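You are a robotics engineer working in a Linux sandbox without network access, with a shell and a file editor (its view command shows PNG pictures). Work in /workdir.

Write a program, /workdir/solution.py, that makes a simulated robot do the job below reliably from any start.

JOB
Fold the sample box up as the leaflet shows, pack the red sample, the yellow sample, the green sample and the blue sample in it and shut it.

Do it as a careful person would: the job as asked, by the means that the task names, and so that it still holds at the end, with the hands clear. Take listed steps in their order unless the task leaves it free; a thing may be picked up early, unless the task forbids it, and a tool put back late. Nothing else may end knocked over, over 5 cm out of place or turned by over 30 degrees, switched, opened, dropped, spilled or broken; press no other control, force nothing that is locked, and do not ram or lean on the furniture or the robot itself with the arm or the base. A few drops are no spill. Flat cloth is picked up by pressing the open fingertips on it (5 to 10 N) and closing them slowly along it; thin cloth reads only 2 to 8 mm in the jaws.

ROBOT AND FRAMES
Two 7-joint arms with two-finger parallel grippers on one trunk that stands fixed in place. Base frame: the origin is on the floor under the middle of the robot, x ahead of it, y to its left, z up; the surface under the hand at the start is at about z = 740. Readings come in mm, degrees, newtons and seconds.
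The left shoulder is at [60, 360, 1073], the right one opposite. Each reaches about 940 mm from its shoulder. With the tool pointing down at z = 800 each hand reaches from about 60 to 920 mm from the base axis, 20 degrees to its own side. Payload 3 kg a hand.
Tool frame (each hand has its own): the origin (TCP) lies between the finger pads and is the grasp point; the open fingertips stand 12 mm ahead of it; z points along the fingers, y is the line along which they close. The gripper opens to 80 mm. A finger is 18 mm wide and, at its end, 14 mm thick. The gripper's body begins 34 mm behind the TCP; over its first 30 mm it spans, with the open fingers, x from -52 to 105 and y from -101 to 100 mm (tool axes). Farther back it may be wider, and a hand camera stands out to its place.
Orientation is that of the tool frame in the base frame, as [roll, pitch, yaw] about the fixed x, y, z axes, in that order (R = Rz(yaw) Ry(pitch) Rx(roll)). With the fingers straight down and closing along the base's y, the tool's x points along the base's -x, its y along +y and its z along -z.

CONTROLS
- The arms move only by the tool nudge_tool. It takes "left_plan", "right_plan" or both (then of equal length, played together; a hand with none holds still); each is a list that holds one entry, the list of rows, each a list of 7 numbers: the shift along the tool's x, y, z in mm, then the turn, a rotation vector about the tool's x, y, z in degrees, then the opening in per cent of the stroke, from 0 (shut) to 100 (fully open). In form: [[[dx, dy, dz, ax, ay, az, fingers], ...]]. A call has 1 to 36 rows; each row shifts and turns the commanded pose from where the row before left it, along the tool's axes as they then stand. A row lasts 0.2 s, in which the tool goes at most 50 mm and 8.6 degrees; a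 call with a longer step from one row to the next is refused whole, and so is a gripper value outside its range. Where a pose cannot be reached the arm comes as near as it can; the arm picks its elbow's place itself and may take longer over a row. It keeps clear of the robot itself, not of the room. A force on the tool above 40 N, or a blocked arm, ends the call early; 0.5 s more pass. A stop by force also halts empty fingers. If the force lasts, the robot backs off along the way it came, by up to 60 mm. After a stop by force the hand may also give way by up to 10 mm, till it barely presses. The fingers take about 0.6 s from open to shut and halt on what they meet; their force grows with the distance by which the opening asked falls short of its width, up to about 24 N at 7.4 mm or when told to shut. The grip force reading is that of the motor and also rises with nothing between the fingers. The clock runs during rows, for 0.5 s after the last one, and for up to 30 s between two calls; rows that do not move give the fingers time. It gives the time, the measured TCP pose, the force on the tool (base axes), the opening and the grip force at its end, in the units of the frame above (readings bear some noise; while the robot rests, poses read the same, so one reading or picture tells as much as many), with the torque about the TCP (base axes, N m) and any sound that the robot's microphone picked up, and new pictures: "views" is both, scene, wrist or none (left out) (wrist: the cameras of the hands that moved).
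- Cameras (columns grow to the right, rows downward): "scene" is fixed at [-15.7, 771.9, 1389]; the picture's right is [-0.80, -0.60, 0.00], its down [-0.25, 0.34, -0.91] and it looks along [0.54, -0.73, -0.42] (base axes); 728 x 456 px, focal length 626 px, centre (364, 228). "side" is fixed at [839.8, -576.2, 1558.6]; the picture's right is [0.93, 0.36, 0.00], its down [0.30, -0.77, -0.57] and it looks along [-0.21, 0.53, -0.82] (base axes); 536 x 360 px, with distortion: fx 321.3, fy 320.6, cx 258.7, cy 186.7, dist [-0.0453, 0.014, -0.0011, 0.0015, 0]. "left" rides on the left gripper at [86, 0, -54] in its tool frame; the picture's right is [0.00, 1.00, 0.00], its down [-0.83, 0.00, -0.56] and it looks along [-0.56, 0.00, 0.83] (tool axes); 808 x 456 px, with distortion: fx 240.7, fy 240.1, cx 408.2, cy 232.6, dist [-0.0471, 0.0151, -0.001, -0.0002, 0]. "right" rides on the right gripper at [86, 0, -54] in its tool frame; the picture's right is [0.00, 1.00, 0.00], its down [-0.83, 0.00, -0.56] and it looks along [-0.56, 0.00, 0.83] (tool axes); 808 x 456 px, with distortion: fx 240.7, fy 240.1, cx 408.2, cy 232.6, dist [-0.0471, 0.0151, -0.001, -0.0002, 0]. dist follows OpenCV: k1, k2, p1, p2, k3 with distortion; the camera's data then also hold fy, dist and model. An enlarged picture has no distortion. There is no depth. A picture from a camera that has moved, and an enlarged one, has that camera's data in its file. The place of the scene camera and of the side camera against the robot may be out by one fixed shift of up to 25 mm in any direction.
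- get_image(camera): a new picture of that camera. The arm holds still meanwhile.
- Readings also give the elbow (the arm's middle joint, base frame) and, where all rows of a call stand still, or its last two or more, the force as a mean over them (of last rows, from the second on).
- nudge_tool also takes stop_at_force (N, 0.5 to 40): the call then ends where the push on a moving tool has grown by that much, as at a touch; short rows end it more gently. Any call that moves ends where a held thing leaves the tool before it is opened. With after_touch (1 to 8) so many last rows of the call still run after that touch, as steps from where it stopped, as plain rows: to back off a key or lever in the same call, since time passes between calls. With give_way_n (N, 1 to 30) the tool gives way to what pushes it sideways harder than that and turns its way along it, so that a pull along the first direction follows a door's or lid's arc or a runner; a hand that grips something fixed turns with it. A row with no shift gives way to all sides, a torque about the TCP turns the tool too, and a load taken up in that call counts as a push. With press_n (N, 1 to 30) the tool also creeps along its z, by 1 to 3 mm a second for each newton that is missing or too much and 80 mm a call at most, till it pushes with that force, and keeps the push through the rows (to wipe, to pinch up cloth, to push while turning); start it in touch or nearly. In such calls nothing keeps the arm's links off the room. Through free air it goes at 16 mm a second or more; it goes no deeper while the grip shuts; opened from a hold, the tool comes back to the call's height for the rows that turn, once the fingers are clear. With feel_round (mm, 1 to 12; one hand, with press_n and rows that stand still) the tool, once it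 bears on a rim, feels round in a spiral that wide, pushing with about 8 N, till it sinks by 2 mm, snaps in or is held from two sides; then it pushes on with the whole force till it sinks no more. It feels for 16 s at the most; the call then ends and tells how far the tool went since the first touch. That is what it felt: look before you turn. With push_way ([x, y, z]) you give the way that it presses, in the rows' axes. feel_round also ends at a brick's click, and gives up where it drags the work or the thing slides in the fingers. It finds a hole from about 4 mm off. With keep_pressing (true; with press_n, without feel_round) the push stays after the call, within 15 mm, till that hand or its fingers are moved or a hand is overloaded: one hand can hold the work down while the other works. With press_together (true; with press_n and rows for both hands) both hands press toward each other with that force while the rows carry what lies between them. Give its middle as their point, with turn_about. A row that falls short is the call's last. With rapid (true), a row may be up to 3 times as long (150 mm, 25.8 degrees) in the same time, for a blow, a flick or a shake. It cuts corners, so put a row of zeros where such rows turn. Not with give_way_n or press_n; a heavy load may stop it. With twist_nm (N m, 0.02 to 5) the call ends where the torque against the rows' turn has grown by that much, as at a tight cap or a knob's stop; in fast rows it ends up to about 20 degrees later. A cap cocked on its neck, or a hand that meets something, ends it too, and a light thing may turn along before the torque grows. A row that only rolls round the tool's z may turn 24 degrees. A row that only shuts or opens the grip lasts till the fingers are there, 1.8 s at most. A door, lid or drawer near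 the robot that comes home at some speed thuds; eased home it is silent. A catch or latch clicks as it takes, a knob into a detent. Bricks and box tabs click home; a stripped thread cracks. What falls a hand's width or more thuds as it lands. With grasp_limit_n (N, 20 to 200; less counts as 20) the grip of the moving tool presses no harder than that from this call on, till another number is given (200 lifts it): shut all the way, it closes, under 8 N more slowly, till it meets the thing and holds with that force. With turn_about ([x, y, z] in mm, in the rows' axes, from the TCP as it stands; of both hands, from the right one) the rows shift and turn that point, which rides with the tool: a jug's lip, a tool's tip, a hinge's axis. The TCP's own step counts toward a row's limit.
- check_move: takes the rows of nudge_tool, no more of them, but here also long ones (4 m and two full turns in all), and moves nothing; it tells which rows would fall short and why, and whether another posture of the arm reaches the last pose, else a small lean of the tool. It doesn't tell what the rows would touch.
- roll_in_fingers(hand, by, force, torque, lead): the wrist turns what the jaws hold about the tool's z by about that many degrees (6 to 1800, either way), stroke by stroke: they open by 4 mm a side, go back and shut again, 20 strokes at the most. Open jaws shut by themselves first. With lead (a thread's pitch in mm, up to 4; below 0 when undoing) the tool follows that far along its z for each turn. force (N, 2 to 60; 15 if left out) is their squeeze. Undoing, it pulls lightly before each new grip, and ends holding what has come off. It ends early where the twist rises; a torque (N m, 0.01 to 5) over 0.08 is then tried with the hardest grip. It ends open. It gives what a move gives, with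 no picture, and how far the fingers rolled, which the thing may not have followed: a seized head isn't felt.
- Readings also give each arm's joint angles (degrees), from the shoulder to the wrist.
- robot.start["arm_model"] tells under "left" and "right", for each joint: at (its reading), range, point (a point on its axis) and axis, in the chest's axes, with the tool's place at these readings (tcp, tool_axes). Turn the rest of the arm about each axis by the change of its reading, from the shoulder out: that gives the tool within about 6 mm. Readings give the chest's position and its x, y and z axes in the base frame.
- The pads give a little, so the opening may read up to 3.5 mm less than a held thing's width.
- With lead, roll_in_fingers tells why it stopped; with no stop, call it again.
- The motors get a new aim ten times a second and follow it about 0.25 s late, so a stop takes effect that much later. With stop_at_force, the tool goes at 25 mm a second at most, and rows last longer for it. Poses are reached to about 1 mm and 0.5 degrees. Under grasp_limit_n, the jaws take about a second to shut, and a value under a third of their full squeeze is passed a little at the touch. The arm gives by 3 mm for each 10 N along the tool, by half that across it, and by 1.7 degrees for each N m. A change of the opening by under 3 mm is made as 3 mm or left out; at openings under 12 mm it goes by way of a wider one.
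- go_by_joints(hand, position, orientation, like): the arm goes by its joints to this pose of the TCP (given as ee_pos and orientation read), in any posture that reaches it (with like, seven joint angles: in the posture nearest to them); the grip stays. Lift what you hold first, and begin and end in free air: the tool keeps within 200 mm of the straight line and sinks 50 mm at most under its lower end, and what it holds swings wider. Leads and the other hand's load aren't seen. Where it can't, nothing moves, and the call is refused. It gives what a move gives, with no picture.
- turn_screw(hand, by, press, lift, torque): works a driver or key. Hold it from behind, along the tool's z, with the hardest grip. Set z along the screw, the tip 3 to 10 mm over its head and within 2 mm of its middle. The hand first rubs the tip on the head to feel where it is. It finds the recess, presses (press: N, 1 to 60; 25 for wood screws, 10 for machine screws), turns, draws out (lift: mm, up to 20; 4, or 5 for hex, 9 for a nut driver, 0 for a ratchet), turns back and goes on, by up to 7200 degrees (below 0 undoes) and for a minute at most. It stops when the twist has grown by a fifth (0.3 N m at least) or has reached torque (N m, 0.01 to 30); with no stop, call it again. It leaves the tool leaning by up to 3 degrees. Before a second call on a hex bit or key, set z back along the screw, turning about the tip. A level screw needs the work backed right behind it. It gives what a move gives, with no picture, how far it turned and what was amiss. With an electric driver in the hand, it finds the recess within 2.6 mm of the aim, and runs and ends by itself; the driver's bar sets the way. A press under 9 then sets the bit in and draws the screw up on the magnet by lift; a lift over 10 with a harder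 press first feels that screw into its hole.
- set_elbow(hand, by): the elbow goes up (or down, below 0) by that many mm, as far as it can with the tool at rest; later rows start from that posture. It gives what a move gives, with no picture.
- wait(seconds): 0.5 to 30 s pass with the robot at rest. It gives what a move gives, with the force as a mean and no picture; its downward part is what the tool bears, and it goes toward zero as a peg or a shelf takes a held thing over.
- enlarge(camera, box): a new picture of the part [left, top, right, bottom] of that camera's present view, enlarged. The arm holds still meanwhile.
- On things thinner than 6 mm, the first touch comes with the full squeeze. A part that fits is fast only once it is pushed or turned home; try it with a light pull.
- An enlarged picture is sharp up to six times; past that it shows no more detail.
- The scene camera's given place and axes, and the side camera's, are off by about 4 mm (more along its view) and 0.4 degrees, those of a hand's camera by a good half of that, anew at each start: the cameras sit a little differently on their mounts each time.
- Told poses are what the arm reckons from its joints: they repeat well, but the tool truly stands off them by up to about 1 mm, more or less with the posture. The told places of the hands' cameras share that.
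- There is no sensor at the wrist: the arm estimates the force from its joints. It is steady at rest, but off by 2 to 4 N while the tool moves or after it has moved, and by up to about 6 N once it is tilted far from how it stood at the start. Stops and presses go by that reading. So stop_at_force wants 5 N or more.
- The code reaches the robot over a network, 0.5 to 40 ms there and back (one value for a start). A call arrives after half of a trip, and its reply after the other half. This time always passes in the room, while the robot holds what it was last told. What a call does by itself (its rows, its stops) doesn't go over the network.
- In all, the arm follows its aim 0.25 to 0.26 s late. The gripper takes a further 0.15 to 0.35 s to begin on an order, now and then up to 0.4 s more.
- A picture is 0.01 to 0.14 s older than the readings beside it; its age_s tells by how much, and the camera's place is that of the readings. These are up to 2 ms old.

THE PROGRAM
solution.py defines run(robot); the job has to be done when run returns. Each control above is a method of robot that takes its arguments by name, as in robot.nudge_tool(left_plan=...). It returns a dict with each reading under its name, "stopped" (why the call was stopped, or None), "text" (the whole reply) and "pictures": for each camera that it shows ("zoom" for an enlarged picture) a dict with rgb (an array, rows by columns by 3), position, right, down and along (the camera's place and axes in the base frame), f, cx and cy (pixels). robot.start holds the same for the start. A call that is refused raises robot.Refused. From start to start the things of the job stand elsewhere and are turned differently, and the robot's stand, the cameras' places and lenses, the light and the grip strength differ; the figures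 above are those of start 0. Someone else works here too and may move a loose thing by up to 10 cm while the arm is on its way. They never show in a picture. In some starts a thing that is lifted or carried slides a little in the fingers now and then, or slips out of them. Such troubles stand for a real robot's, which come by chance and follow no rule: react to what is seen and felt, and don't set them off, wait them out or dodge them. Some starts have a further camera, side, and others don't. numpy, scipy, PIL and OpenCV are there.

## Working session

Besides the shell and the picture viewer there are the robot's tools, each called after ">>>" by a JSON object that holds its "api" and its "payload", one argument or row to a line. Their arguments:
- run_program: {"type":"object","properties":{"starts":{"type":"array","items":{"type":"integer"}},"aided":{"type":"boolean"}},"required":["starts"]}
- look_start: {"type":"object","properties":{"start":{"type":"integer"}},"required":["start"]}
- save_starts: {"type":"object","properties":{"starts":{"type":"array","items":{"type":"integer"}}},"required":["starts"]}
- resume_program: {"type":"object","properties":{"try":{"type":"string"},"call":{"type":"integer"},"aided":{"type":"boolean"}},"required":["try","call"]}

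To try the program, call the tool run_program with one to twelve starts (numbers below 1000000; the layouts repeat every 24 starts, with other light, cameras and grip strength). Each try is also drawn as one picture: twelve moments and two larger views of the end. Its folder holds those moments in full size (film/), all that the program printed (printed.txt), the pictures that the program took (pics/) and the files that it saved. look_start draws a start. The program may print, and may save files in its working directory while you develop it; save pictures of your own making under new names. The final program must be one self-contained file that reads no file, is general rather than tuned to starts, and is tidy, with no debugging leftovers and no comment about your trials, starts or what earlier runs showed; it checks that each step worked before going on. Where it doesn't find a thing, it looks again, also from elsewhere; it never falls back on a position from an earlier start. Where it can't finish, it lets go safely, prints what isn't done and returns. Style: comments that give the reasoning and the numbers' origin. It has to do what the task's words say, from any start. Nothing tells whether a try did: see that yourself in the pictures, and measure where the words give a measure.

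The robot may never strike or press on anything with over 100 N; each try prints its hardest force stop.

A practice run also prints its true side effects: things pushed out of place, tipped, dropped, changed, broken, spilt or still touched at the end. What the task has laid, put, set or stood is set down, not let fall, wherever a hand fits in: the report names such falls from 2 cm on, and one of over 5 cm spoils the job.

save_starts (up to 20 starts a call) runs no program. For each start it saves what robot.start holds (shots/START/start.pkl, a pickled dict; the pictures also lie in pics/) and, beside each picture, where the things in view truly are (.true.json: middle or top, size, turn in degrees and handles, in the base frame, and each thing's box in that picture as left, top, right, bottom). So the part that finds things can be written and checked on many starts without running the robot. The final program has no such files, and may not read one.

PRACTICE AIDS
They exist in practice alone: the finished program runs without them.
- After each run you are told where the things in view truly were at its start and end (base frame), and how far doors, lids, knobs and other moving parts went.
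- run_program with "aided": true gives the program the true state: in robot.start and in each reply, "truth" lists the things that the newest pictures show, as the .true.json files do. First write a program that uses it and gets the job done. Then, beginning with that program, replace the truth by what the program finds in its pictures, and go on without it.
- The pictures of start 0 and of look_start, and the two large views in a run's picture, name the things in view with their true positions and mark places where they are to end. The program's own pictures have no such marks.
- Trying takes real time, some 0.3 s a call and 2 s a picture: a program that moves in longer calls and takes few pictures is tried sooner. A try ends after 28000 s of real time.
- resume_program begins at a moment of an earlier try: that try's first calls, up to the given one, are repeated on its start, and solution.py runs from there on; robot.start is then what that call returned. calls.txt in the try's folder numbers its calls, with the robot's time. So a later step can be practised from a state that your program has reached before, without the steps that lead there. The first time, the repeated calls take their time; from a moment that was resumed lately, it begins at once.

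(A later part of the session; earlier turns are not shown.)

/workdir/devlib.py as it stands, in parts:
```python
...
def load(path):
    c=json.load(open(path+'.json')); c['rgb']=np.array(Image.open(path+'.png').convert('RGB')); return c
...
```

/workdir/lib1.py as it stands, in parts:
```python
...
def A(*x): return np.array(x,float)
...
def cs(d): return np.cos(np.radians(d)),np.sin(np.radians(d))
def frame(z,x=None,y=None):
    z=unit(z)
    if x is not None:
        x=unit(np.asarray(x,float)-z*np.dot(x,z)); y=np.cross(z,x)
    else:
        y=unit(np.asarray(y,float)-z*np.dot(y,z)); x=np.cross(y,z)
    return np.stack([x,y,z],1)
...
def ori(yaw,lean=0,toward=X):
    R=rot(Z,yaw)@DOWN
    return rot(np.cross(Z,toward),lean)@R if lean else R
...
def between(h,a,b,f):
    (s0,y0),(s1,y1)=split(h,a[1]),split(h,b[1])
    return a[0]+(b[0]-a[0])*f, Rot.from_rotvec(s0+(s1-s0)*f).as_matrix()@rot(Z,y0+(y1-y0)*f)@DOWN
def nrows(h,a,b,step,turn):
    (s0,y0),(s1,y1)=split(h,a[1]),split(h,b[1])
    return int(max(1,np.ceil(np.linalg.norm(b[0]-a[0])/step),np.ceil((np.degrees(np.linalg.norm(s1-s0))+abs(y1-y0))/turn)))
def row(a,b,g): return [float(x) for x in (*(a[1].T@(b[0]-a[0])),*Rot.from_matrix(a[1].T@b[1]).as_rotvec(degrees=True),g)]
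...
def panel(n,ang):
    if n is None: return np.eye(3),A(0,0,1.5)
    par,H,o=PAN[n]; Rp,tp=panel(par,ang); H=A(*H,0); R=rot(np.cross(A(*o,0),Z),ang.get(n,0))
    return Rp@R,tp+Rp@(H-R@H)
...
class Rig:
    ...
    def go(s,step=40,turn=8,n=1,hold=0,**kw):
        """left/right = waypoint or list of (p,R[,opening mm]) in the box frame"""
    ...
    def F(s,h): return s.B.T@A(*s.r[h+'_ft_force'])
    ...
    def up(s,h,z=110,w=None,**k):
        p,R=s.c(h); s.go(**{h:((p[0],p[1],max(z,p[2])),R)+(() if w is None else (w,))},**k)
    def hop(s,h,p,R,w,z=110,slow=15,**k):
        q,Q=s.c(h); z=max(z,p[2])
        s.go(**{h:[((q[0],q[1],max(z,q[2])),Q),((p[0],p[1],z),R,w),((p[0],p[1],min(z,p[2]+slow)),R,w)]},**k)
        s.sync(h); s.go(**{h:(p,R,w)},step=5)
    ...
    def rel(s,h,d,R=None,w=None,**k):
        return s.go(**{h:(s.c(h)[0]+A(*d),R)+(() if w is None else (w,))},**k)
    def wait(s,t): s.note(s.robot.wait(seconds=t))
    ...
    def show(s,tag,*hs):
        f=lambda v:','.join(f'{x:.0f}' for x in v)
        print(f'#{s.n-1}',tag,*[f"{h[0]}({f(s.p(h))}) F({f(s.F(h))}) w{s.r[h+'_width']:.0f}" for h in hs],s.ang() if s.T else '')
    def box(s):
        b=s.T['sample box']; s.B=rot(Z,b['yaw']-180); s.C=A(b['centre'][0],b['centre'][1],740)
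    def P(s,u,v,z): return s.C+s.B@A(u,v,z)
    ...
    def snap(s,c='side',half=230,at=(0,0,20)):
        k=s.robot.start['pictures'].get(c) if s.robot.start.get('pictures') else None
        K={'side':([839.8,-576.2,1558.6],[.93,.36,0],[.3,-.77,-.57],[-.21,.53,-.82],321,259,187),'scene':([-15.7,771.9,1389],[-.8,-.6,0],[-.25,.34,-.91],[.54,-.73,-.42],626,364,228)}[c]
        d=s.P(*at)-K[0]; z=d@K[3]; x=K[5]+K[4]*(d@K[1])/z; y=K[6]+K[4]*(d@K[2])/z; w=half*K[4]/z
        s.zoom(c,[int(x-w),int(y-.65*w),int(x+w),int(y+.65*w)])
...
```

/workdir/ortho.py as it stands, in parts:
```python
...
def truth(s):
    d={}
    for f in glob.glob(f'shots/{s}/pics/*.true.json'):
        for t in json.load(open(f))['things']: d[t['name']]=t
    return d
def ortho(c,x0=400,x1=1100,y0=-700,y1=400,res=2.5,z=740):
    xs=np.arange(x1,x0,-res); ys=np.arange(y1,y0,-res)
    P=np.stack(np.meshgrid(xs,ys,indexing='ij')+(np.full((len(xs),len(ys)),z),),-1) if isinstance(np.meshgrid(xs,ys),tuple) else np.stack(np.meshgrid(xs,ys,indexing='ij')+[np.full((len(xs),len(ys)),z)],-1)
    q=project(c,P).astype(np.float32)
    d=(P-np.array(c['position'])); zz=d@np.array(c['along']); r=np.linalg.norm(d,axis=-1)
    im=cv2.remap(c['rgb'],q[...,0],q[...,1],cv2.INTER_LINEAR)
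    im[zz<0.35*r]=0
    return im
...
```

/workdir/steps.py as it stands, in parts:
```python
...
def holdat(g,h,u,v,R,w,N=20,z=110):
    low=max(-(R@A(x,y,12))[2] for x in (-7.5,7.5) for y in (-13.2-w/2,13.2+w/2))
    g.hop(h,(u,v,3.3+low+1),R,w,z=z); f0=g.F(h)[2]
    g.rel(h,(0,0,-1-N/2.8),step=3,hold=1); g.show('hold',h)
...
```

```bash
cd /workdir; cat steps.py; cat mk.sh; cat last.sh; cat solution.py | tail -60
```

```text
def slide(g,dx,dy=0):
    g.hop('right',(0,0,17),ori(0),80)
    g.press('right',12)
    p,R=g.c('right')
    g.go(right=(p+g.B.T@A(dx,dy,0),R),step=8,press_n=12,keep_pressing=True); g.show('slide','right')
    g.up('right',60); g.box()
def side(g,s,v=-45):
    RR=ori(90,8,-Y)
    g.hop('right',(s*160,v,30),RR,0,z=90)
    g.hop('left',(-s*20,45,18.5),ori(-90,20,Y),80)
    g.press('left',22); g.show('hold','left'); g.box()
    f=lambda du,z:((s*(91.5+du+13.2),v,z+13.4),RR)
    g.go(right=f(49,0),step=5); g.show('edge','right')
    k=dict(press_n=12,push_way=g.way('right',-s*X),keep_pressing=True)
    g.go(right=(None,None),hold=6,**k); g.show('push','right','left')
    p=g.c('right')[0]
    g.go(right=[(p+44.6*A(s*(cs(a)[0]-1),0,cs(a)[1]),None) for a in range(3,64,3)],hold=10,**k); g.show('arc','right','left')
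    g.go(right=[f(35,55),f(58,40),f(58,15)],step=10); g.show('off','right'); g.sync('right')
    g.go(right=[f(56,4),f(38,4),f(30,14),f(20,24),f(10,30),f(0,34)],step=5); g.show('90','right')
    g.go(right=[f(-10,34),f(-18,32),f(-25,27)],step=5); g.show('over','right')
    g.wait(8); g.show('held','right')
    g.go(right=[f(-10,36),f(10,42),f(20,70)],step=8); g.show('off','right')
    g.up('left',90)


def ear(g,su,sv,h,R,top=145,hold=8,trace=0):
    H=A(su*91.5,sv*68.5,36); t=su*sv
    def f(a,gap=0):
        e=rot(Z,t*a)@A(0,sv,0); n=rot(Z,t*a)@A(su,0,0)
        c=max((R@A(x,y,12) for x in (-8.75,8.75) for y in (-13.2,13.2)),key=lambda q:-q@n)
        return (H+e*37+n*(1.5+gap-c@n)+Z*np.interp(a,[0,70,110,150],[-7,10,10,4]),R)
    g.box(); g.hop(h,*f(0,22),0,z=90,slow=20); g.show('at',h)
    if trace:
        for a in (0,15,30,45,60,75,90,105,120,135,top):
            g.go(**{h:f(a)},step=5); g.show(f'a{a}',h)
    else: g.go(**{h:[f(a) for a in np.linspace(0,top,16)]},step=10); g.show('turned',h)
    g.wait(hold); g.show('held',h)
    g.go(**{h:[f(a) for a in np.linspace(top,70,6)]},step=15); g.up(h,90); g.show('off',h)
def ears(g):
    g.hop('left',(-55,148,18),ori(-30,15,A(-.87,.5,0)),0); g.press('left',15); g.show('hold','left')
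    ear(g,1,-1,'right',ori(90),trace=1); ear(g,-1,-1,'right',ori(90))
    ear(g,1,1,'right',ori(150,10,A(.87,-.5,0)))
    g.up('left',100)
    g.hop('right',(20,-150,17),ori(90),80); g.press('right',15); g.show('hold','right')
    g.sync('left'); ear(g,-1,1,'left',ori(-90))
def front_up(g):
    g.up('right',100); g.hop('left',(0,200,90),ori(0),0); g.hop('right',(0,-22,18),ori(90),80); g.press('right',20); g.show('hold','right'); g.box()
    R=ori(0); f=lambda dv,z:((0,71.5+dv+13.2,z+12.6),R)
    g.hop('left',*f(101,0),0,z=60)
    k=dict(press_n=8,push_way=g.way('left',-Y),keep_pressing=True)
    g.go(left=(None,None),hold=6,**k); g.show('push','left')
    p=g.c('left')[0]
    g.go(left=[(p+94.7*A(0,cs(a)[0]-1,cs(a)[1]),None) for a in range(2,51,2)],hold=10,**k); g.show('arc','left')
    g.go(left=[f(85,95),f(112,70),f(112,40)],step=10); g.show('off','left'); g.sync('left')
    g.go(left=[f(110,10),f(80,14),f(60,30)],step=8); g.show('a','left')
    g.go(left=[f(42,40)],step=5); g.show('b','left')
    f=lambda dv,z:((0,71.5+dv+53.2,z+12.6),R,80)
    g.go(left=[f(42,42)],step=12); g.show('c','left')
    g.go(left=[f(20,50)],step=5); g.show('d','left')
    g.go(left=[f(2,52)],step=5); g.show('e','left')
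    g.wait(6)
    g.go(left=[f(30,60),f(70,90)],step=10); g.show('off','left')
def roll(g,u=0):
    g.hop('right',(0,-140,18),ori(90),80); g.press('right',20); g.show('hold','right'); g.box()
    R=ori(0); w=28; f=lambda v,z:((u,v+13.2+w/2,z+12),R,w)
    g.hop('left',*f(145,64),z=100)
    for q in ((110,66),(90,80),(74,86),(62,82),(50,74),(40,63),(35,50),(34,40),(34,30),(34,20),(34,13)):
        g.go(left=f(*q),step=5); g.show(str(q),'left')
    g.pic('left')
    for w in (20,14,0):
        g.go(left=((u,73+2-max(w,13)/2,25),R,w),hold=3); g.show(f'w{w}','left')
    print(g.r['left_gripper_force'])
    g.go(left=(None,None,24)); g.show('open','left'); g.up('left',100); g.show('off','left'); g.pic('left')
def holdat(g,h,u,v,R,w,N=20,z=110):
    low=max(-(R@A(x,y,12))[2] for x in (-7.5,7.5) for y in (-13.2-w/2,13.2+w/2))
    g.hop(h,(u,v,3.3+low+1),R,w,z=z); f0=g.F(h)[2]
    g.rel(h,(0,0,-1-N/2.8),step=3,hold=1); g.show('hold',h)
def iwpt(fw,ph,d,off=1.5):
    wt=min(.75*ph,90); a=np.radians([fw,fw+wt,fw+ph])
    v=71.5+45.5*np.cos(a[0])+6*np.cos(a[1])+d*np.cos(a[2])+off*np.sin(a[2])
    z=1.5+45.5*np.sin(a[0])+6*np.sin(a[1])+d*np.sin(a[2])-off*np.cos(a[2])
    return v,z
def sidept(th,d=33): c,s=cs(th); return d*c+1.5*s,1.5+d*s-1.5*c
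def over(g,s,top=160,v=-45):
    V=dict(views='wrist'); RR=ori(90,8,-Y); f=lambda du,z:((s*(91.5+du+13.2),v,z+13.4),RR)
    g.hop('right',*f(35,30),0,z=90)
    holdat(g,'left',-s*22,45,ori(-90,8,Y),80); g.box()
    g.go(right=[f(*sidept(a)) for a in range(80,131,10)],step=6,**V); g.show('130','right')
    g.go(right=[f(*sidept(a)) for a in np.linspace(135,top,5)],step=4,**V); g.show('over','right')
    g.wait(8); g.show('held','right')
    g.go(right=[f(*sidept(a)) for a in range(150,79,-10)]+[f(25,36),f(25,80)],step=10,**V); g.show('off','right')
    g.up('left',90)
def ear(g,su,sv,h,a0=-40,top=140,hold=8,trace=0):
    H=A(su*91.5,sv*68.5,19); t=su*sv; R=ori(-30*t); V=dict(views='wrist')
    n60=rot(Z,t*60)@A(su,0,0); sy=np.sign(n60@R[:,1])
    def f(a,gap=0):
        e=rot(Z,t*a)@A(0,sv,0); n=rot(Z,t*a)@A(su,0,0)
        c=max((R@A(x,sy*y,0) for x in (-8.75,8.75) for y in (40,53)),key=lambda q:-q@n)
        return (H+e*38+n*(1.5+gap)-c,R)
    g.box(); g.hop(h,*f(a0,4),80,z=90,slow=20,**V); g.show('at',h)
    if trace:
        for a in (-15,0,15,30,60,90,120,top):
            g.go(**{h:f(a)},step=5,**V); g.show(f'a{a}',h)
    else: g.go(**{h:[f(a) for a in np.linspace(a0,top,18)]},step=10,**V); g.show('turned',h)
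    g.wait(hold)
    g.go(**{h:[f(a) for a in np.linspace(top,60,6)]},step=15); g.up(h,90,**V); g.show('off',h)
#!/bin/bash
cat lib1.py steps.py - wrap.txt > solution.py; python3 -m py_compile solution.py
#!/bin/bash
d=$(ls -d runs/* | sort -V | tail -1); echo $d; grep -v '^\s*$' $d/printed.txt | cut -c1-${1:-230}
    for q in ((110,66),(90,80),(74,86),(62,82),(50,74),(40,63),(35,50),(34,40),(34,30),(34,20),(34,13)):
        g.go(left=f(*q),step=5); g.show(str(q),'left')
    g.pic('left')
    for w in (20,14,0):
        g.go(left=((u,73+2-max(w,13)/2,25),R,w),hold=3); g.show(f'w{w}','left')
    print(g.r['left_gripper_force'])
    g.go(left=(None,None,24)); g.show('open','left'); g.up('left',100); g.show('off','left'); g.pic('left')
def holdat(g,h,u,v,R,w,N=20,z=110):
    low=max(-(R@A(x,y,12))[2] for x in (-7.5,7.5) for y in (-13.2-w/2,13.2+w/2))
    g.hop(h,(u,v,3.3+low+1),R,w,z=z); f0=g.F(h)[2]
    g.rel(h,(0,0,-1-N/2.8),step=3,hold=1); g.show('hold',h)
def iwpt(fw,ph,d,off=1.5):
    wt=min(.75*ph,90); a=np.radians([fw,fw+wt,fw+ph])
    v=71.5+45.5*np.cos(a[0])+6*np.cos(a[1])+d*np.cos(a[2])+off*np.sin(a[2])
    z=1.5+45.5*np.sin(a[0])+6*np.sin(a[1])+d*np.sin(a[2])-off*np.cos(a[2])
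    return v,z
def sidept(th,d=33): c,s=cs(th); return d*c+1.5*s,1.5+d*s-1.5*c
def over(g,s,top=160,v=-45):
    V=dict(views='wrist'); RR=ori(90,8,-Y); f=lambda du,z:((s*(91.5+du+13.2),v,z+13.4),RR)
    g.hop('right',*f(35,30),0,z=90)
    holdat(g,'left',-s*22,45,ori(-90,8,Y),80); g.box()
    g.go(right=[f(*sidept(a)) for a in range(80,131,10)],step=6,**V); g.show('130','right')
    g.go(right=[f(*sidept(a)) for a in np.linspace(135,top,5)],step=4,**V); g.show('over','right')
    g.wait(8); g.show('held','right')
    g.go(right=[f(*sidept(a)) for a in range(150,79,-10)]+[f(25,36),f(25,80)],step=10,**V); g.show('off','right')
    g.up('left',90)
def ear(g,su,sv,h,a0=-40,top=140,hold=8,trace=0):
    H=A(su*91.5,sv*68.5,19); t=su*sv; R=ori(-30*t); V=dict(views='wrist')
    n60=rot(Z,t*60)@A(su,0,0); sy=np.sign(n60@R[:,1])
    def f(a,gap=0):
        e=rot(Z,t*a)@A(0,sv,0); n=rot(Z,t*a)@A(su,0,0)
        c=max((R@A(x,sy*y,0) for x in (-8.75,8.75) for y in (40,53)),key=lambda q:-q@n)
        return (H+e*38+n*(1.5+gap)-c,R)
    g.box(); g.hop(h,*f(a0,4),80,z=90,slow=20,**V); g.show('at',h)
    if trace:
        for a in (-15,0,15,30,60,90,120,top):
            g.go(**{h:f(a)},step=5,**V); g.show(f'a{a}',h)
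    else: g.go(**{h:[f(a) for a in np.linspace(a0,top,18)]},step=10,**V); g.show('turned',h)
    g.wait(hold)
    g.go(**{h:[f(a) for a in np.linspace(top,60,6)]},step=15); g.up(h,90,**V); g.show('off',h)
def run(robot):
    g=Rig(robot); V=dict(views='wrist'); R=ori(0); g.g['left']=0; g.dec=1; g.only=('FW','WT','IW')
    g.rel('left',(0,0,-5),step=3,hold=10,**V); g.show('down','left')
    for w in (3,6):
        g.go(left=(None,None,w),hold=10,**V); g.show(f'w{w}','left'); print(g.r['left_gripper_force'],g.r['left_width'],g.r['left_ee_pos'])
    for i in range(3):
        g.rel('left',(0,0,-3),step=3,hold=5,**V); g.show(f'{i}','left')
        if g.F('left')[2]>26: break
    g.go(left=(None,None,0),hold=10,**V); g.show(f'w0','left')
    g.go(left=(None,None,9),hold=10,**V); g.show(f'w9','left')
    g.go(left=(None,None,50),hold=3,**V); g.show('open','left'); g.up('left',100,**V); g.show('off','left')
    g.wait(20); g.pic('left'); g.show('later','left')
_run=run
def run(robot):
    try: _run(robot)
    except Stop as e:
        print('ABORT',e)
        try: robot.enlarge(camera='side',box=[120,60,380,240])
        except Exception: pass
    finally: print('\n'*4000)
```

View /workdir/v/leaf.png

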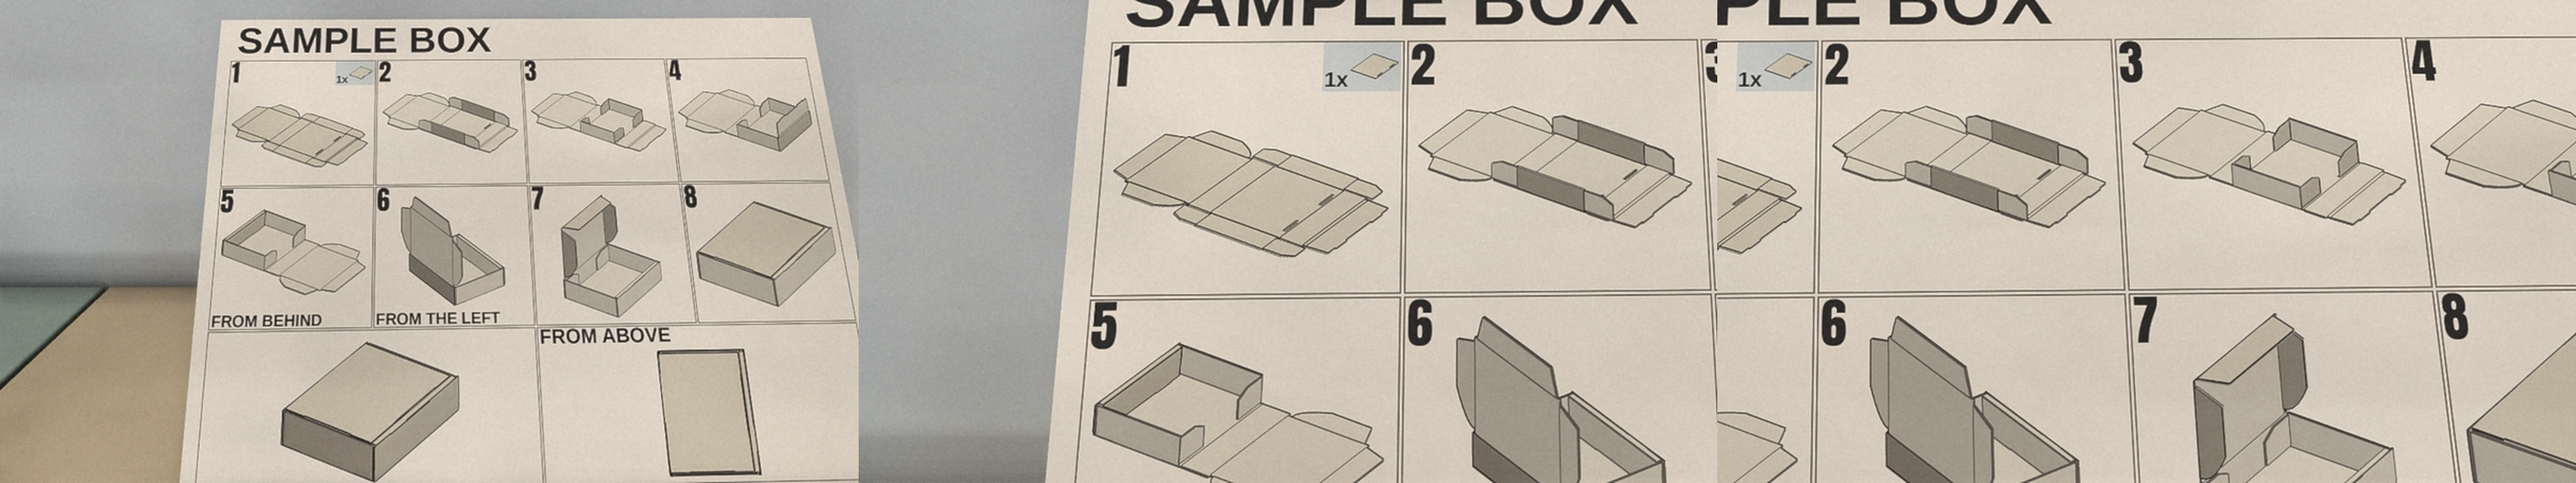

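View /workdir/start0/pics/000_side.png

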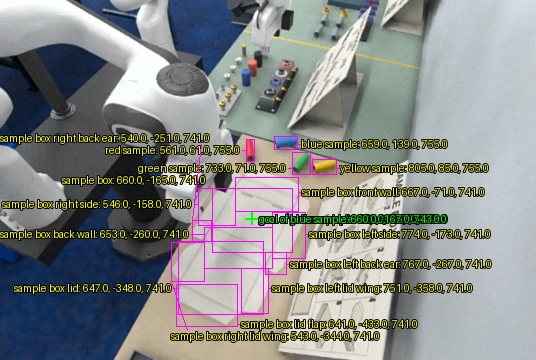

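```bash
cd /workdir; cat ortho.py; cat devlib.py; ls runs/045_start0 runs/045_start0/film; python3 -c "
import json
from ortho import truth
for k,v in truth(0).items(): print(k,v)
"
```

```text
import numpy as np, cv2, json, glob, sys
from devlib import *
def truth(s):
    d={}
    for f in glob.glob(f'shots/{s}/pics/*.true.json'):
        for t in json.load(open(f))['things']: d[t['name']]=t
    return d
def ortho(c,x0=400,x1=1100,y0=-700,y1=400,res=2.5,z=740):
    xs=np.arange(x1,x0,-res); ys=np.arange(y1,y0,-res)
    P=np.stack(np.meshgrid(xs,ys,indexing='ij')+(np.full((len(xs),len(ys)),z),),-1) if isinstance(np.meshgrid(xs,ys),tuple) else np.stack(np.meshgrid(xs,ys,indexing='ij')+[np.full((len(xs),len(ys)),z)],-1)
    q=project(c,P).astype(np.float32)
    d=(P-np.array(c['position'])); zz=d@np.array(c['along']); r=np.linalg.norm(d,axis=-1)
    im=cv2.remap(c['rgb'],q[...,0],q[...,1],cv2.INTER_LINEAR)
    im[zz<0.35*r]=0
    return im
if __name__=='__main__':
    tiles=[]
    for s in map(int,sys.argv[1:]):
        f=glob.glob(f'shots/{s}/pics/*_right.png')[0][:-4]
        im=ortho(load(f)).copy()
        for x in range(400,1100,100): cv2.line(im,(0,int((1100-x)/2.5)),(8,int((1100-x)/2.5)),(255,0,0)); cv2.putText(im,str(x),(8,int((1100-x)/2.5)+4),0,0.35,(255,0,0))
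        cv2.putText(im,str(s),(400,20),0,0.6,(255,0,0),2)
        cv2.line(im,(160,270),(160,280),(255,0,0),2)
        tiles.append(im)
    while len(tiles)%4: tiles.append(tiles[0]*0)
    cv2.imwrite('v/o.png',np.vstack([np.hstack(tiles[i:i+4]) for i in range(0,len(tiles),4)])[...,::-1])
import numpy as np, cv2, json
from PIL import Image
def load(path):
    c=json.load(open(path+'.json')); c['rgb']=np.array(Image.open(path+'.png').convert('RGB')); return c
def project(c,P):
    P=np.asarray(P,float); d=P-np.array(c['position'])
    z=d@np.array(c['along']); x=d@np.array(c['right'])/z; y=d@np.array(c['down'])/z
    if c.get('dist') is not None:
        k1,k2,p1,p2,k3=c['dist']; r2=x*x+y*y; s=1+k1*r2+k2*r2*r2+k3*r2**3
        x,y=x*s+2*p1*x*y+p2*(r2+2*x*x), y*s+p1*(r2+2*y*y)+2*p2*x*y
    return np.stack([c['cx']+c['f']*x,c['cy']+c.get('fy',c['f'])*y],-1)
runs/045_start0:
calls.txt
film
film.png
pics
printed.txt
solution.py

runs/045_start0/film:
00_291s.png
01_291s.png
02_306s.png
03_306s.png
04_306s.png
05_326s.png
06_326s.png
07_353s.png
08_353s.png
09_353s.png
10_353s.png
11_353s.png
sample box {'name': 'sample box', 'centre': [660.0, -165.0, 741.0], 'size': [183.0, 143.0, 3.0], 'yaw': 176.0, 'tilt': 0, 'foot_top_z': [740.0, 743.0], 'box': [125, 133, 253, 238]}
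red sample {'name': 'red sample', 'centre': [561.0, 61.0, 755.0], 'size': [72.0, 25.0, 31.0], 'yaw': 115.0, 'tilt': 0, 'foot_top_z': [740.0, 771.0], 'box': [284, 113, 337, 151]}
sample box inside {'name': 'sample box inside', 'top': [660.0, -167.0, 743.0], 'size': [156.0, 106.0], 'yaw': 176.0}
yellow sample {'name': 'yellow sample', 'centre': [805.0, 85.0, 755.0], 'size': [72.0, 25.0, 31.0], 'yaw': 39.0, 'tilt': 0, 'foot_top_z': [740.0, 771.0], 'box': [331, 244, 366, 277]}
green sample {'name': 'green sample', 'centre': [733.0, 71.0, 755.0], 'size': [72.0, 25.0, 31.0], 'yaw': -105.0, 'tilt': 0, 'foot_top_z': [740.0, 771.0], 'box': [314, 218, 357, 243]}
blue sample {'name': 'blue sample', 'centre': [659.0, 139.0, 755.0], 'size': [72.0, 25.0, 31.0], 'yaw': -146.0, 'tilt': 0, 'foot_top_z': [740.0, 771.0], 'box': [350, 172, 388, 215]}
sample box back wall {'name': 'sample box back wall', 'centre': [653.0, -260.0, 741.0], 'moves': 'turns', 'axis': [-1.0, 0.07, 0.0], 'pivot': [655.0, -237.0, 741.0], 'now': -0.0, 'shut_open': [90.0, 0.0], 'box': [91, 132, 181, 233]}
sample box right back ear {'name': 'sample box right back ear', 'centre': [540.0, -251.0, 741.0], 'handles': [[543.0, -270.0, 741.0]], 'moves': 'turns', 'axis': [-1.0, 0.07, 0.0], 'pivot': [541.0, -225.0, 741.0], 'now': 0.0, 'shut_open': [90.0, 0.0], 'box': [71, 99, 125, 133]}
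sample box lid {'name': 'sample box lid', 'centre': [647.0, -348.0, 741.0], 'moves': 'turns', 'axis': [-1.0, 0.07, 0.0], 'pivot': [652.0, -282.0, 741.0], 'now': 0.0, 'shut_open': [90.0, 0.0], 'box': [-16, 123, 156, 230]}
sample box right lid wing {'name': 'sample box right lid wing', 'centre': [543.0, -344.0, 741.0], 'handles': [[531.0, -353.0, 741.0]], 'moves': 'turns', 'axis': [0.07, 1.0, 0.0], 'pivot': [560.0, -342.0, 741.0], 'now': 0.0, 'shut_open': [90.0, 0.0], 'box': [-31, 94, 91, 135]}
sample box right side {'name': 'sample box right side', 'centre': [546.0, -158.0, 741.0], 'moves': 'turns', 'axis': [0.07, 1.0, 0.0], 'pivot': [569.0, -159.0, 741.0], 'now': 0.0, 'shut_open': [90.0, 0.0], 'box': [105, 100, 219, 141]}
sample box left back ear {'name': 'sample box left back ear', 'centre': [767.0, -267.0, 741.0], 'handles': [[757.0, -285.0, 741.0]], 'moves': 'turns', 'axis': [-1.0, 0.07, 0.0], 'pivot': [770.0, -242.0, 741.0], 'now': 0.0, 'shut_open': [90.0, 0.0], 'box': [155, 232, 191, 251]}
sample box lid flap {'name': 'sample box lid flap', 'centre': [641.0, -433.0, 741.0], 'handles': [[641.0, -443.0, 741.0]], 'moves': 'turns', 'axis': [-1.0, 0.07, 0.0], 'pivot': [643.0, -414.0, 741.0], 'now': 0.0, 'shut_open': [90.0, 0.0], 'box': [-28, 127, 81, 224]}
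sample box left lid wing {'name': 'sample box left lid wing', 'centre': [751.0, -358.0, 741.0], 'handles': [[762.0, -369.0, 741.0]], 'moves': 'turns', 'axis': [-0.07, -1.0, 0.0], 'pivot': [734.0, -354.0, 741.0], 'now': 0.0, 'shut_open': [90.0, 0.0], 'box': [88, 226, 155, 244]}
sample box left side {'name': 'sample box left side', 'centre': [774.0, -173.0, 741.0], 'moves': 'turns', 'axis': [-0.07, -1.0, 0.0], 'pivot': [751.0, -172.0, 741.0], 'now': 0.0, 'shut_open': [90.0, 0.0], 'box': [182, 233, 258, 255]}
sample box front wall {'name': 'sample box front wall', 'centre': [667.0, -71.0, 741.0], 'moves': 'turns', 'axis': [1.0, -0.07, 0.0], 'pivot': [665.0, -94.0, 741.0], 'now': -0.0, 'shut_open': [90.0, 0.0], 'box': [219, 139, 278, 239]}
```

```bash
cd /workdir; cat > lay.py <<'E'
import numpy as np, cv2, glob, sys
from ortho import *
def tile(s,res=3.0,x0=400,x1=1000,y0=-700,y1=450):
    ims=[]
    for cam in ('right','left'):
        f=glob.glob(f'shots/{s}/pics/*_{cam}.png')[0][:-4]
        ims.append(ortho(load(f),x0,x1,y0,y1,res).copy())
    im=ims[0]; k=int((y1-50)/res); im[:,:k]=ims[1][:,:k]
    px=lambda x,y:(int((y1-y)/res),int((x1-x)/res))
    for sh,c in ((360,(255,0,0)),(-360,(0,0,255))):
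        cv2.circle(im,px(60,sh),int(798/res),c,1)
    for n,t in truth(s).items():
        if n.endswith(' sample'):
            b=cv2.boxPoints(((t['centre'][0],t['centre'][1]),(72,25),t['yaw']))
            cv2.polylines(im,[np.array([px(*p) for p in b])],True,(0,0,0),1)
    cv2.putText(im,str(s),(5,20),0,0.6,(255,255,0),2)
    return im
tiles=[tile(int(s)) for s in sys.argv[1:]]
while len(tiles)%4: tiles.append(tiles[0]*0)
cv2.imwrite('v/o.png',np.vstack([np.hstack(tiles[i:i+4]) for i in range(0,len(tiles),4)])[...,::-1])
E
python3 lay.py $(seq 0 23)
```

```text
(no output)
```

View /workdir/v/o.png

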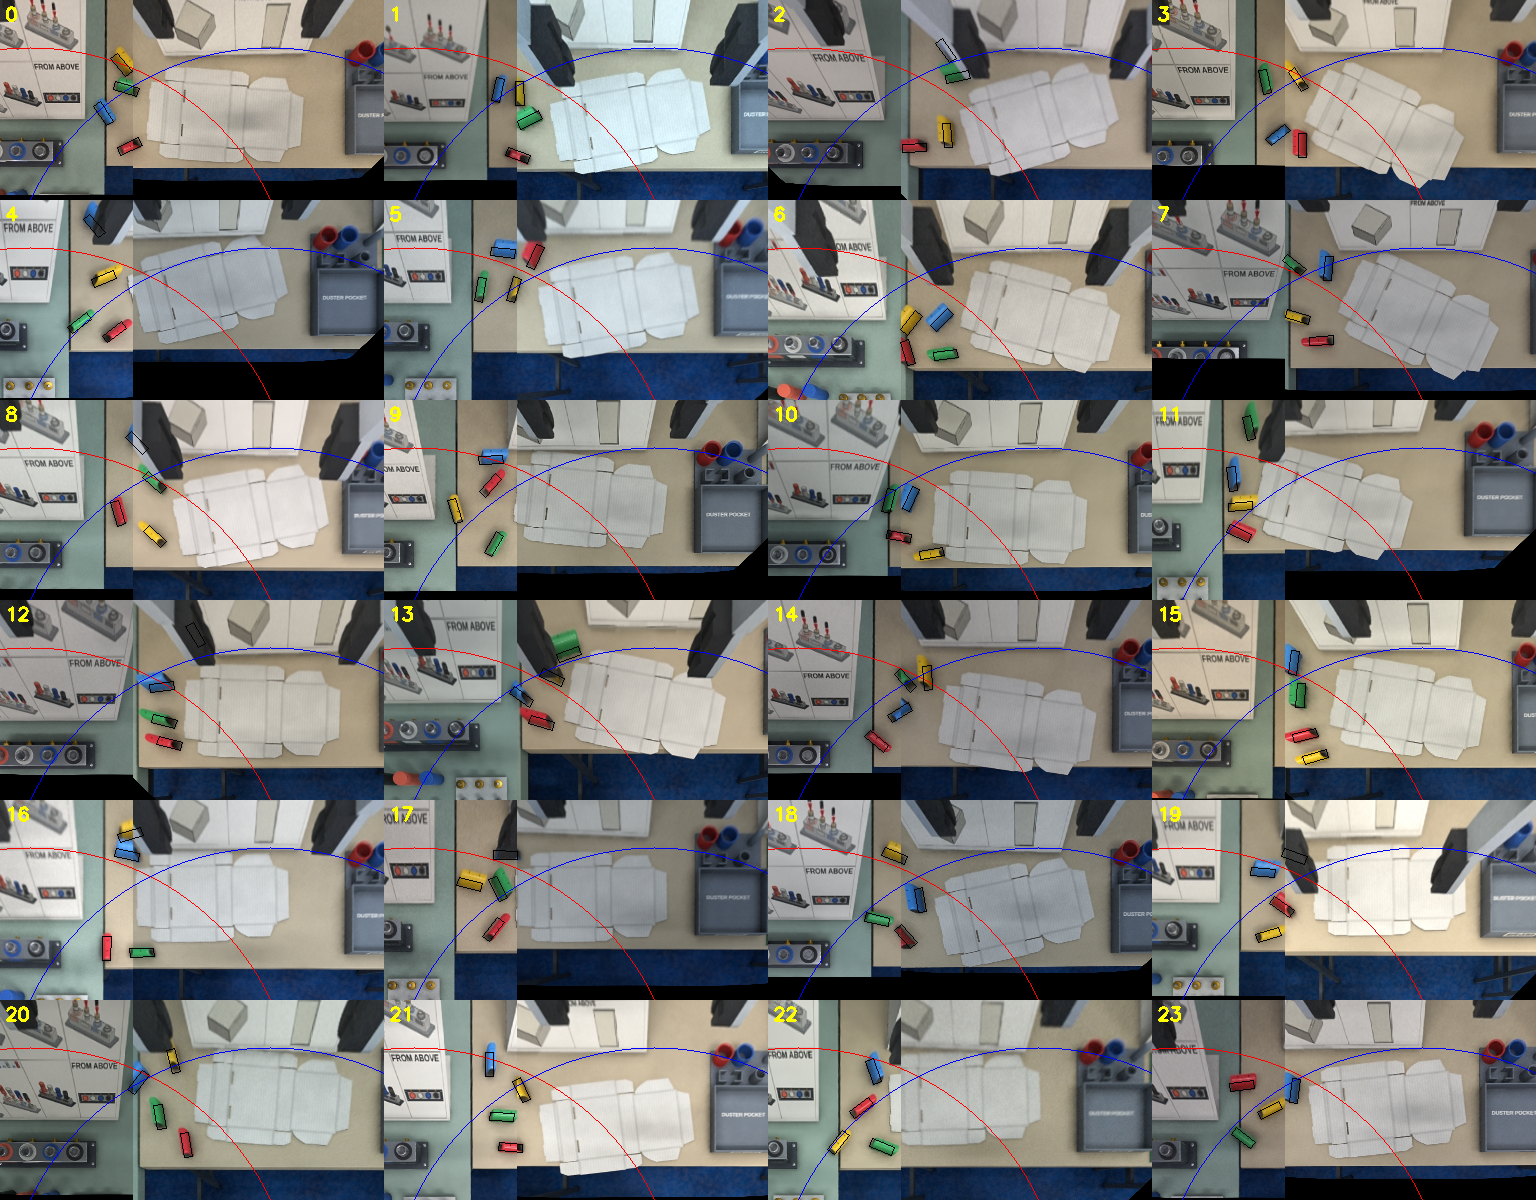

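```bash
cd /workdir
cat >> steps.py <<'E'
def onp(name,ang,p,R):
    Rp,tp=panel(name,ang); return (Rp@A(*p)+tp,Rp@R)
def wingpose(s,be,a,r=24,v=-196,ga=90,cam=1,lid=0):
    c,sn=cs(ga); b=A(s*sn,-c,0); x=cam*A(-s*c,-sn,0)
    return onp('FWG' if s>0 else 'NW',{'BW':be,'LID':lid,'NW':a,'FWG':a},(s*(87.5+r),v,0),frame(-b,x=x))
E
./mk.sh <<'E'
def run(robot):
    g=Rig(robot); V=dict(views='wrist'); g.g['left']=0; g.g['right']=80; g.dec=1
    g.only=('FW','WT','IW','NS','FS','NBE','FBE')
    g.hop('left',(0,68,63),ori(0),0,z=90,**V); g.show('above','left')
    for i in range(5):
        g.rel('left',(0,0,-3),step=3,hold=2,**V); g.show(f'{i}','left')
        if g.F('left')[2]>25: break
    g.up('left',100,**V); g.show('off','left')
    g.up('right',150); g.box()
    g.only=('BW','LID','NW','FL','NBE','FBE'); g.dec=0
    g.go(right=((-200,-196,170),ori(90),40))
    holdat(g,'left',0,20,ori(-90),80)
    p,R=wingpose(-1,0,0,r=110)
    g.go(right=(p+150*Z,R,40)); g.show('horiz','right'); print(g.r['right_joint angles'])
    g.go(right=(p,R,40),step=20,**V); g.show('low','right'); print(g.r['right_joint angles'],g.r['right_elbow'])
    g.go(right=(*wingpose(-1,0,0),40),step=10,**V); g.show('in','right')
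    g.go(right=(None,None,0),hold=4,**V); g.show('shut','right')
    b0=0
    for be in (15,45,75,90):
        g.go(right=[wingpose(-1,b,0) for b in np.linspace(b0,be,6)[1:]],step=12,**V); g.show(f'be{be}','right'); b0=be
    print(g.r['right_joint angles'])
    g.wait(8); g.snap()
    g.go(right=[wingpose(-1,b,0) for b in np.linspace(90,60,6)[1:]],step=12,**V); g.show(f'be60','right')
    g.go(right=(None,None,60),hold=4,**V); g.show('open','right')
    g.go(right=wingpose(-1,60,0,r=90),step=15,**V); g.show('out','right')
E
```

```text
(no output)
```

>>> {"api": "resume_program", "payload": {
  "try": "runs/045_start0",
  "call": 154,
  "aided": true
}}

```text
start 0: the program ran to its end; ended at 375 s after 15 calls; force stops 0; side effects: sample box is still touched; picture: runs/046_start0/film.png
truly, at the start (base frame, mm): sample box middle [660.0, -165.0, 741.0], turned 176.0 degrees; red sample middle [561.0, 61.0, 755.0], turned 115.0 degrees; sample box inside top [660.0, -167.0, 743.0], turned 176.0 degrees; yellow sample middle [805.0, 85.0, 755.0], turned 39.0 degrees; green sample middle [733.0, 71.0, 755.0], turned -105.0 degrees; blue sample middle [659.0, 139.0, 755.0], turned -146.0 degrees; sample box back wall middle [653.0, -260.0, 741.0], turned to -0.0 degrees (shut 90.0, open 0.0); sample box right back ear middle [540.0, -251.0, 741.0], turned to 0.0 degrees (shut 90.0, open 0.0); sample box lid middle [647.0, -348.0, 741.0], turned to 0.0 degrees (shut 90.0, open 0.0); sample box right lid wing middle [543.0, -344.0, 741.0], turned to 0.0 degrees (shut 90.0, open 0.0); sample box right side middle [546.0, -158.0, 741.0], turned to 0.0 degrees (shut 90.0, open 0.0); sample box left back ear middle [767.0, -267.0, 741.0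], turned to 0.0 degrees (shut 90.0, open 0.0); sample box lid flap middle [641.0, -433.0, 741.0], turned to 0.0 degrees (shut 90.0, open 0.0); sample box left lid wing middle [751.0, -358.0, 741.0], turned to 0.0 degrees (shut 90.0, open 0.0); sample box left side middle [774.0, -173.0, 741.0], turned to 0.0 degrees (shut 90.0, open 0.0); sample box front wall middle [667.0, -71.0, 741.0], turned to -0.0 degrees (shut 90.0, open 0.0)
truly, at the end (base frame, mm): sample box middle [611.0, -165.0, 741.0], turned 178.0 degrees; red sample middle [561.0, 61.0, 755.0], turned 115.0 degrees; sample box inside top [611.0, -167.0, 743.0], turned 178.0 degrees; yellow sample middle [805.0, 85.0, 755.0], turned 39.0 degrees; green sample middle [733.0, 71.0, 755.0], turned -105.0 degrees; blue sample middle [662.0, 144.0, 755.0], turned -147.0 degrees; sample box inner wall middle [613.0, -101.0, 765.0], turned to 92.3 degrees (shut 90.0, open 0.0); sample box front wall middle [613.0, -94.0, 764.0], turned to 89.4 degrees (shut 90.0, open 0.0); sample box wall top middle [613.0, -97.0, 787.0], turned to 86.7 degrees (shut 90.0, open 0.0); sample box right front ear middle [551.0, -95.0, 764.0], turned to 89.6 degrees (shut 90.0, open 0.0); sample box left side middle [702.0, -169.0, 764.0], turned to 89.9 degrees (shut 90.0, open 0.0); sample box right side middle [520.0, -162.0, 764.0], turned to 90.5 degrees (shut 90.0, open 0.0); sample box left back ear middle [675.0, -239.0, 764.0], turned to 82.1 degrees (shut 90.0, open 0.0); sample box right back ear middle [542.0, -235.0, 764.0], turned to 81.1 degrees (shut 90.0, open 0.0); sample box back wall middle [608.0, -260.0, 741.0], turned to 0.0 degrees (shut 90.0, open 0.0); sample box right lid wing middle [500.0, -348.0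, 742.0], turned to 0.1 degrees (shut 90.0, open 0.0)
truly, parts that move: sample box back wall turns from 90 (shut) to 0 (open) degrees: -0 at the start, -0.5 to -0 on the way, 0 at the end; sample box right back ear turns from 90 (shut) to 0 (open) degrees: 0 at the start, 0 to 81.1 on the way, 81.1 at the end; sample box lid turns from 90 (shut) to 0 (open) degrees: 0 at the start, 0 to 0.4 on the way, 0.3 at the end; sample box right lid wing turns from 90 (shut) to 0 (open) degrees: 0 at the start, 0 to 0.1 on the way, 0.1 at the end; sample box right side turns from 90 (shut) to 0 (open) degrees: 0 at the start, 0 to 90.8 on the way, 90.5 at the end; sample box left back ear turns from 90 (shut) to 0 (open) degrees: 0 at the start, 0 to 82.1 on the way, 82.1 at the end; sample box lid flap turns from 90 (shut) to 0 (open) degrees: 0 at the start, 0 to 0 on the way, 0 at the end; sample box left lid wing turns from 90 (shut) to 0 (open) degrees: 0 at the start, 0 to 0.1 on the way, 0.1 at the end
```

```bash
cd /workdir; ./last.sh 300; tail -5 runs/046_start0/calls.txt | cut -c1-400
```

```text
runs/046_start0
#2 above l(-0,69,63) F(-1,0,-0) w0 NS90.5 NBE81.1 FBE82.1 FW89.5 WT78.7 IW100.2 |611,-165,1 y178 t0
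#3 0 l(-0,69,61) F(-1,-0,2) w0 NS90.5 NBE81.1 FBE82.1 FW89.5 WT80.1 IW98.9 |611,-165,1 y178 t0
  SOUND ['heard: click, click']
#4 1 l(-0,68,61) F(-2,1,8) w0 NS90.5 NBE81.1 FBE82.1 FW89.7 WT80.6 IW98.4 |611,-165,1 y178 t0
#5 2 l(-0,68,61) F(-4,1,12) w0 NS90.5 NBE81.1 FBE82.1 FW90.6 WT80.7 IW98.3 |611,-165,0 y178 t0
#6 3 l(-0,67,60) F(-6,2,18) w0 NS90.5 NBE81.1 FBE82.1 FW90.6 WT84.8 IW94.2 |611,-165,0 y178 t0
#7 4 l(-0,67,60) F(-7,3,21) w0 NS90.5 NBE81.1 FBE82.1 FW90.6 WT86.7 IW92.4 |611,-165,0 y178 t0
#8 off l(-1,68,100) F(-0,0,-1) w0 NBE81.1 FBE82.1 FW89.3 WT86.7 IW92.3 |610,-164,1 y178 t0
#13 hold l(1,20,15) F(-0,5,11) w80 NBE81 FBE82 |611,-165,0 y178 t0
  TXT ["right hand out of reach, approached as far as the arm can: row 7 (row 7: the arm would meet the robot's body; short by 1.0 mm and 7.0 degrees)"]
ABORT off right 4 44
165 369.3 s nudge_tool
166 370.4 s nudge_tool
167 371.8 s nudge_tool
168 375.3 s nudge_tool
169 375.3 s enlarge
```

```bash
cd /workdir
cat runs/046_start0/calls.txt | tail -18; ./mk.sh <<'E'
def chk(g,h,p,R):
    a=g.cmd[h]; b=(g.P(*p),g.B@R); k=nrows(h,a,b,60,20)
    ps=[between(h,a,b,j/k) for j in range(k+1)]
    r=g.robot.check_move(**{h+'_plan':[[row(x,y,50) for x,y in zip(ps,ps[1:])]]})
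    return r['text'].replace('\n',' ')[:330]
def run(robot):
    g=Rig(robot); print(g.r['right_joint angles'],g.r['right_elbow'],g.r['right_ee_pos'])
    for ga in (90,70,50,30):
      for r in (24,60):
        for a in (0,25):
            p,R=wingpose(-1,0,a,r=r,ga=ga); print(ga,r,a,chk(g,'right',p,R))
    print(json.dumps(robot.start.get('arm_model')))
E
```

```text
152 332.2 s nudge_tool
153 352.7 s wait
154 352.8 s get_image
155 354.5 s nudge_tool
156 355.6 s nudge_tool
157 356.8 s nudge_tool
158 357.9 s nudge_tool
159 359.1 s nudge_tool
160 360.2 s nudge_tool
161 361.3 s nudge_tool
162 362.4 s nudge_tool
163 363.9 s nudge_tool
164 365.6 s nudge_tool
165 369.3 s nudge_tool
166 370.4 s nudge_tool
167 371.8 s nudge_tool
168 375.3 s nudge_tool
169 375.3 s enlarge
```

>>> {"api": "resume_program", "payload": {
  "try": "runs/046_start0",
  "call": 167,
  "aided": true
}}

```text
start 0: the program ran to its end; ended at 372 s after 16 calls; force stops 0; side effects: sample box is still touched; picture: runs/047_start0/film.png
truly, at the start (base frame, mm): sample box middle [660.0, -165.0, 741.0], turned 176.0 degrees; red sample middle [561.0, 61.0, 755.0], turned 115.0 degrees; sample box inside top [660.0, -167.0, 743.0], turned 176.0 degrees; yellow sample middle [805.0, 85.0, 755.0], turned 39.0 degrees; green sample middle [733.0, 71.0, 755.0], turned -105.0 degrees; blue sample middle [659.0, 139.0, 755.0], turned -146.0 degrees; sample box back wall middle [653.0, -260.0, 741.0], turned to -0.0 degrees (shut 90.0, open 0.0); sample box right back ear middle [540.0, -251.0, 741.0], turned to 0.0 degrees (shut 90.0, open 0.0); sample box lid middle [647.0, -348.0, 741.0], turned to 0.0 degrees (shut 90.0, open 0.0); sample box right lid wing middle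 [543.0, -344.0, 741.0], turned to 0.0 degrees (shut 90.0, open 0.0); sample box right side middle [546.0, -158.0, 741.0], turned to 0.0 degrees (shut 90.0, open 0.0); sample box left back ear middle [767.0, -267.0, 741.0], turned to 0.0 degrees (shut 90.0, open 0.0); sample box lid flap middle [641.0, -433.0, 741.0], turned to 0.0 degrees (shut 90.0, open 0.0); sample box left lid wing middle [751.0, -358.0, 741.0], turned to 0.0 degrees (shut 90.0, open 0.0); sample box left side middle [774.0, -173.0, 741.0], turned to 0.0 degrees (shut 90.0, open 0.0); sample box front wall middle [667.0, -71.0, 741.0], turned to -0.0 degrees (shut 90.0, open 0.0)
truly, at the end (base frame, mm): sample box middle [611.0, -165.0, 741.0], turned 178.0 degrees; red sample middle [561.0, 61.0, 755.0], turned 115.0 degrees; sample box inside top [611.0, -167.0, 743.0], turned 178.0 degrees; yellow sample middle [805.0, 85.0, 755.0], turned 39.0 degrees; green sample middle [733.0, 71.0, 755.0], turned -105.0 degrees; blue sample middle [662.0, 144.0, 755.0], turned -147.0 degrees; sample box inner wall middle [613.0, -101.0, 765.0], turned to 92.3 degrees (shut 90.0, open 0.0); sample box front wall middle [613.0, -94.0, 764.0], turned to 89.3 degrees (shut 90.0, open 0.0); sample box wall top middle [613.0, -97.0, 787.0], turned to 86.7 degrees (shut 90.0, open 0.0); sample box right front ear middle [551.0, -95.0, 764.0], turned to 89.6 degrees (shut 90.0, open 0.0); sample box left side middle [702.0, -169.0, 764.0], turned to 89.9 degrees (shut 90.0, open 0.0); sample box right side middle [520.0, -162.0, 764.0], turned to 90.5 degrees (shut 90.0, open 0.0); sample box left back ear middle [675.0, -239.0, 764.0], turned to 82.1 degrees (shut 90.0, open 0.0); sample box right back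 ear middle [542.0, -235.0, 764.0], turned to 81.1 degrees (shut 90.0, open 0.0); sample box back wall middle [608.0, -260.0, 741.0], turned to 0.0 degrees (shut 90.0, open 0.0); sample box right lid wing middle [500.0, -348.0, 742.0], turned to 0.1 degrees (shut 90.0, open 0.0)
truly, parts that move: sample box back wall turns from 90 (shut) to 0 (open) degrees: -0 at the start, -0.4 to -0 on the way, 0 at the end; sample box right back ear turns from 90 (shut) to 0 (open) degrees: 0 at the start, 0 to 81.1 on the way, 81.1 at the end; sample box lid turns from 90 (shut) to 0 (open) degrees: 0 at the start, 0 to 0.3 on the way, 0.3 at the end; sample box right lid wing turns from 90 (shut) to 0 (open) degrees: 0 at the start, 0 to 0.1 on the way, 0.1 at the end; sample box right side turns from 90 (shut) to 0 (open) degrees: 0 at the start, 0 to 90.5 on the way, 90.5 at the end; sample box left back ear turns from 90 (shut) to 0 (open) degrees: 0 at the start, 0 to 82.1 on the way, 82.1 at the end; sample box lid flap turns from 90 (shut) to 0 (open) degrees: 0 at the start, 0 to 0 on the way, 0 at the end; sample box left lid wing turns from 90 (shut) to 0 (open) degrees: 0 at the start, 0 to 0.1 on the way, 0.1 at the end
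```

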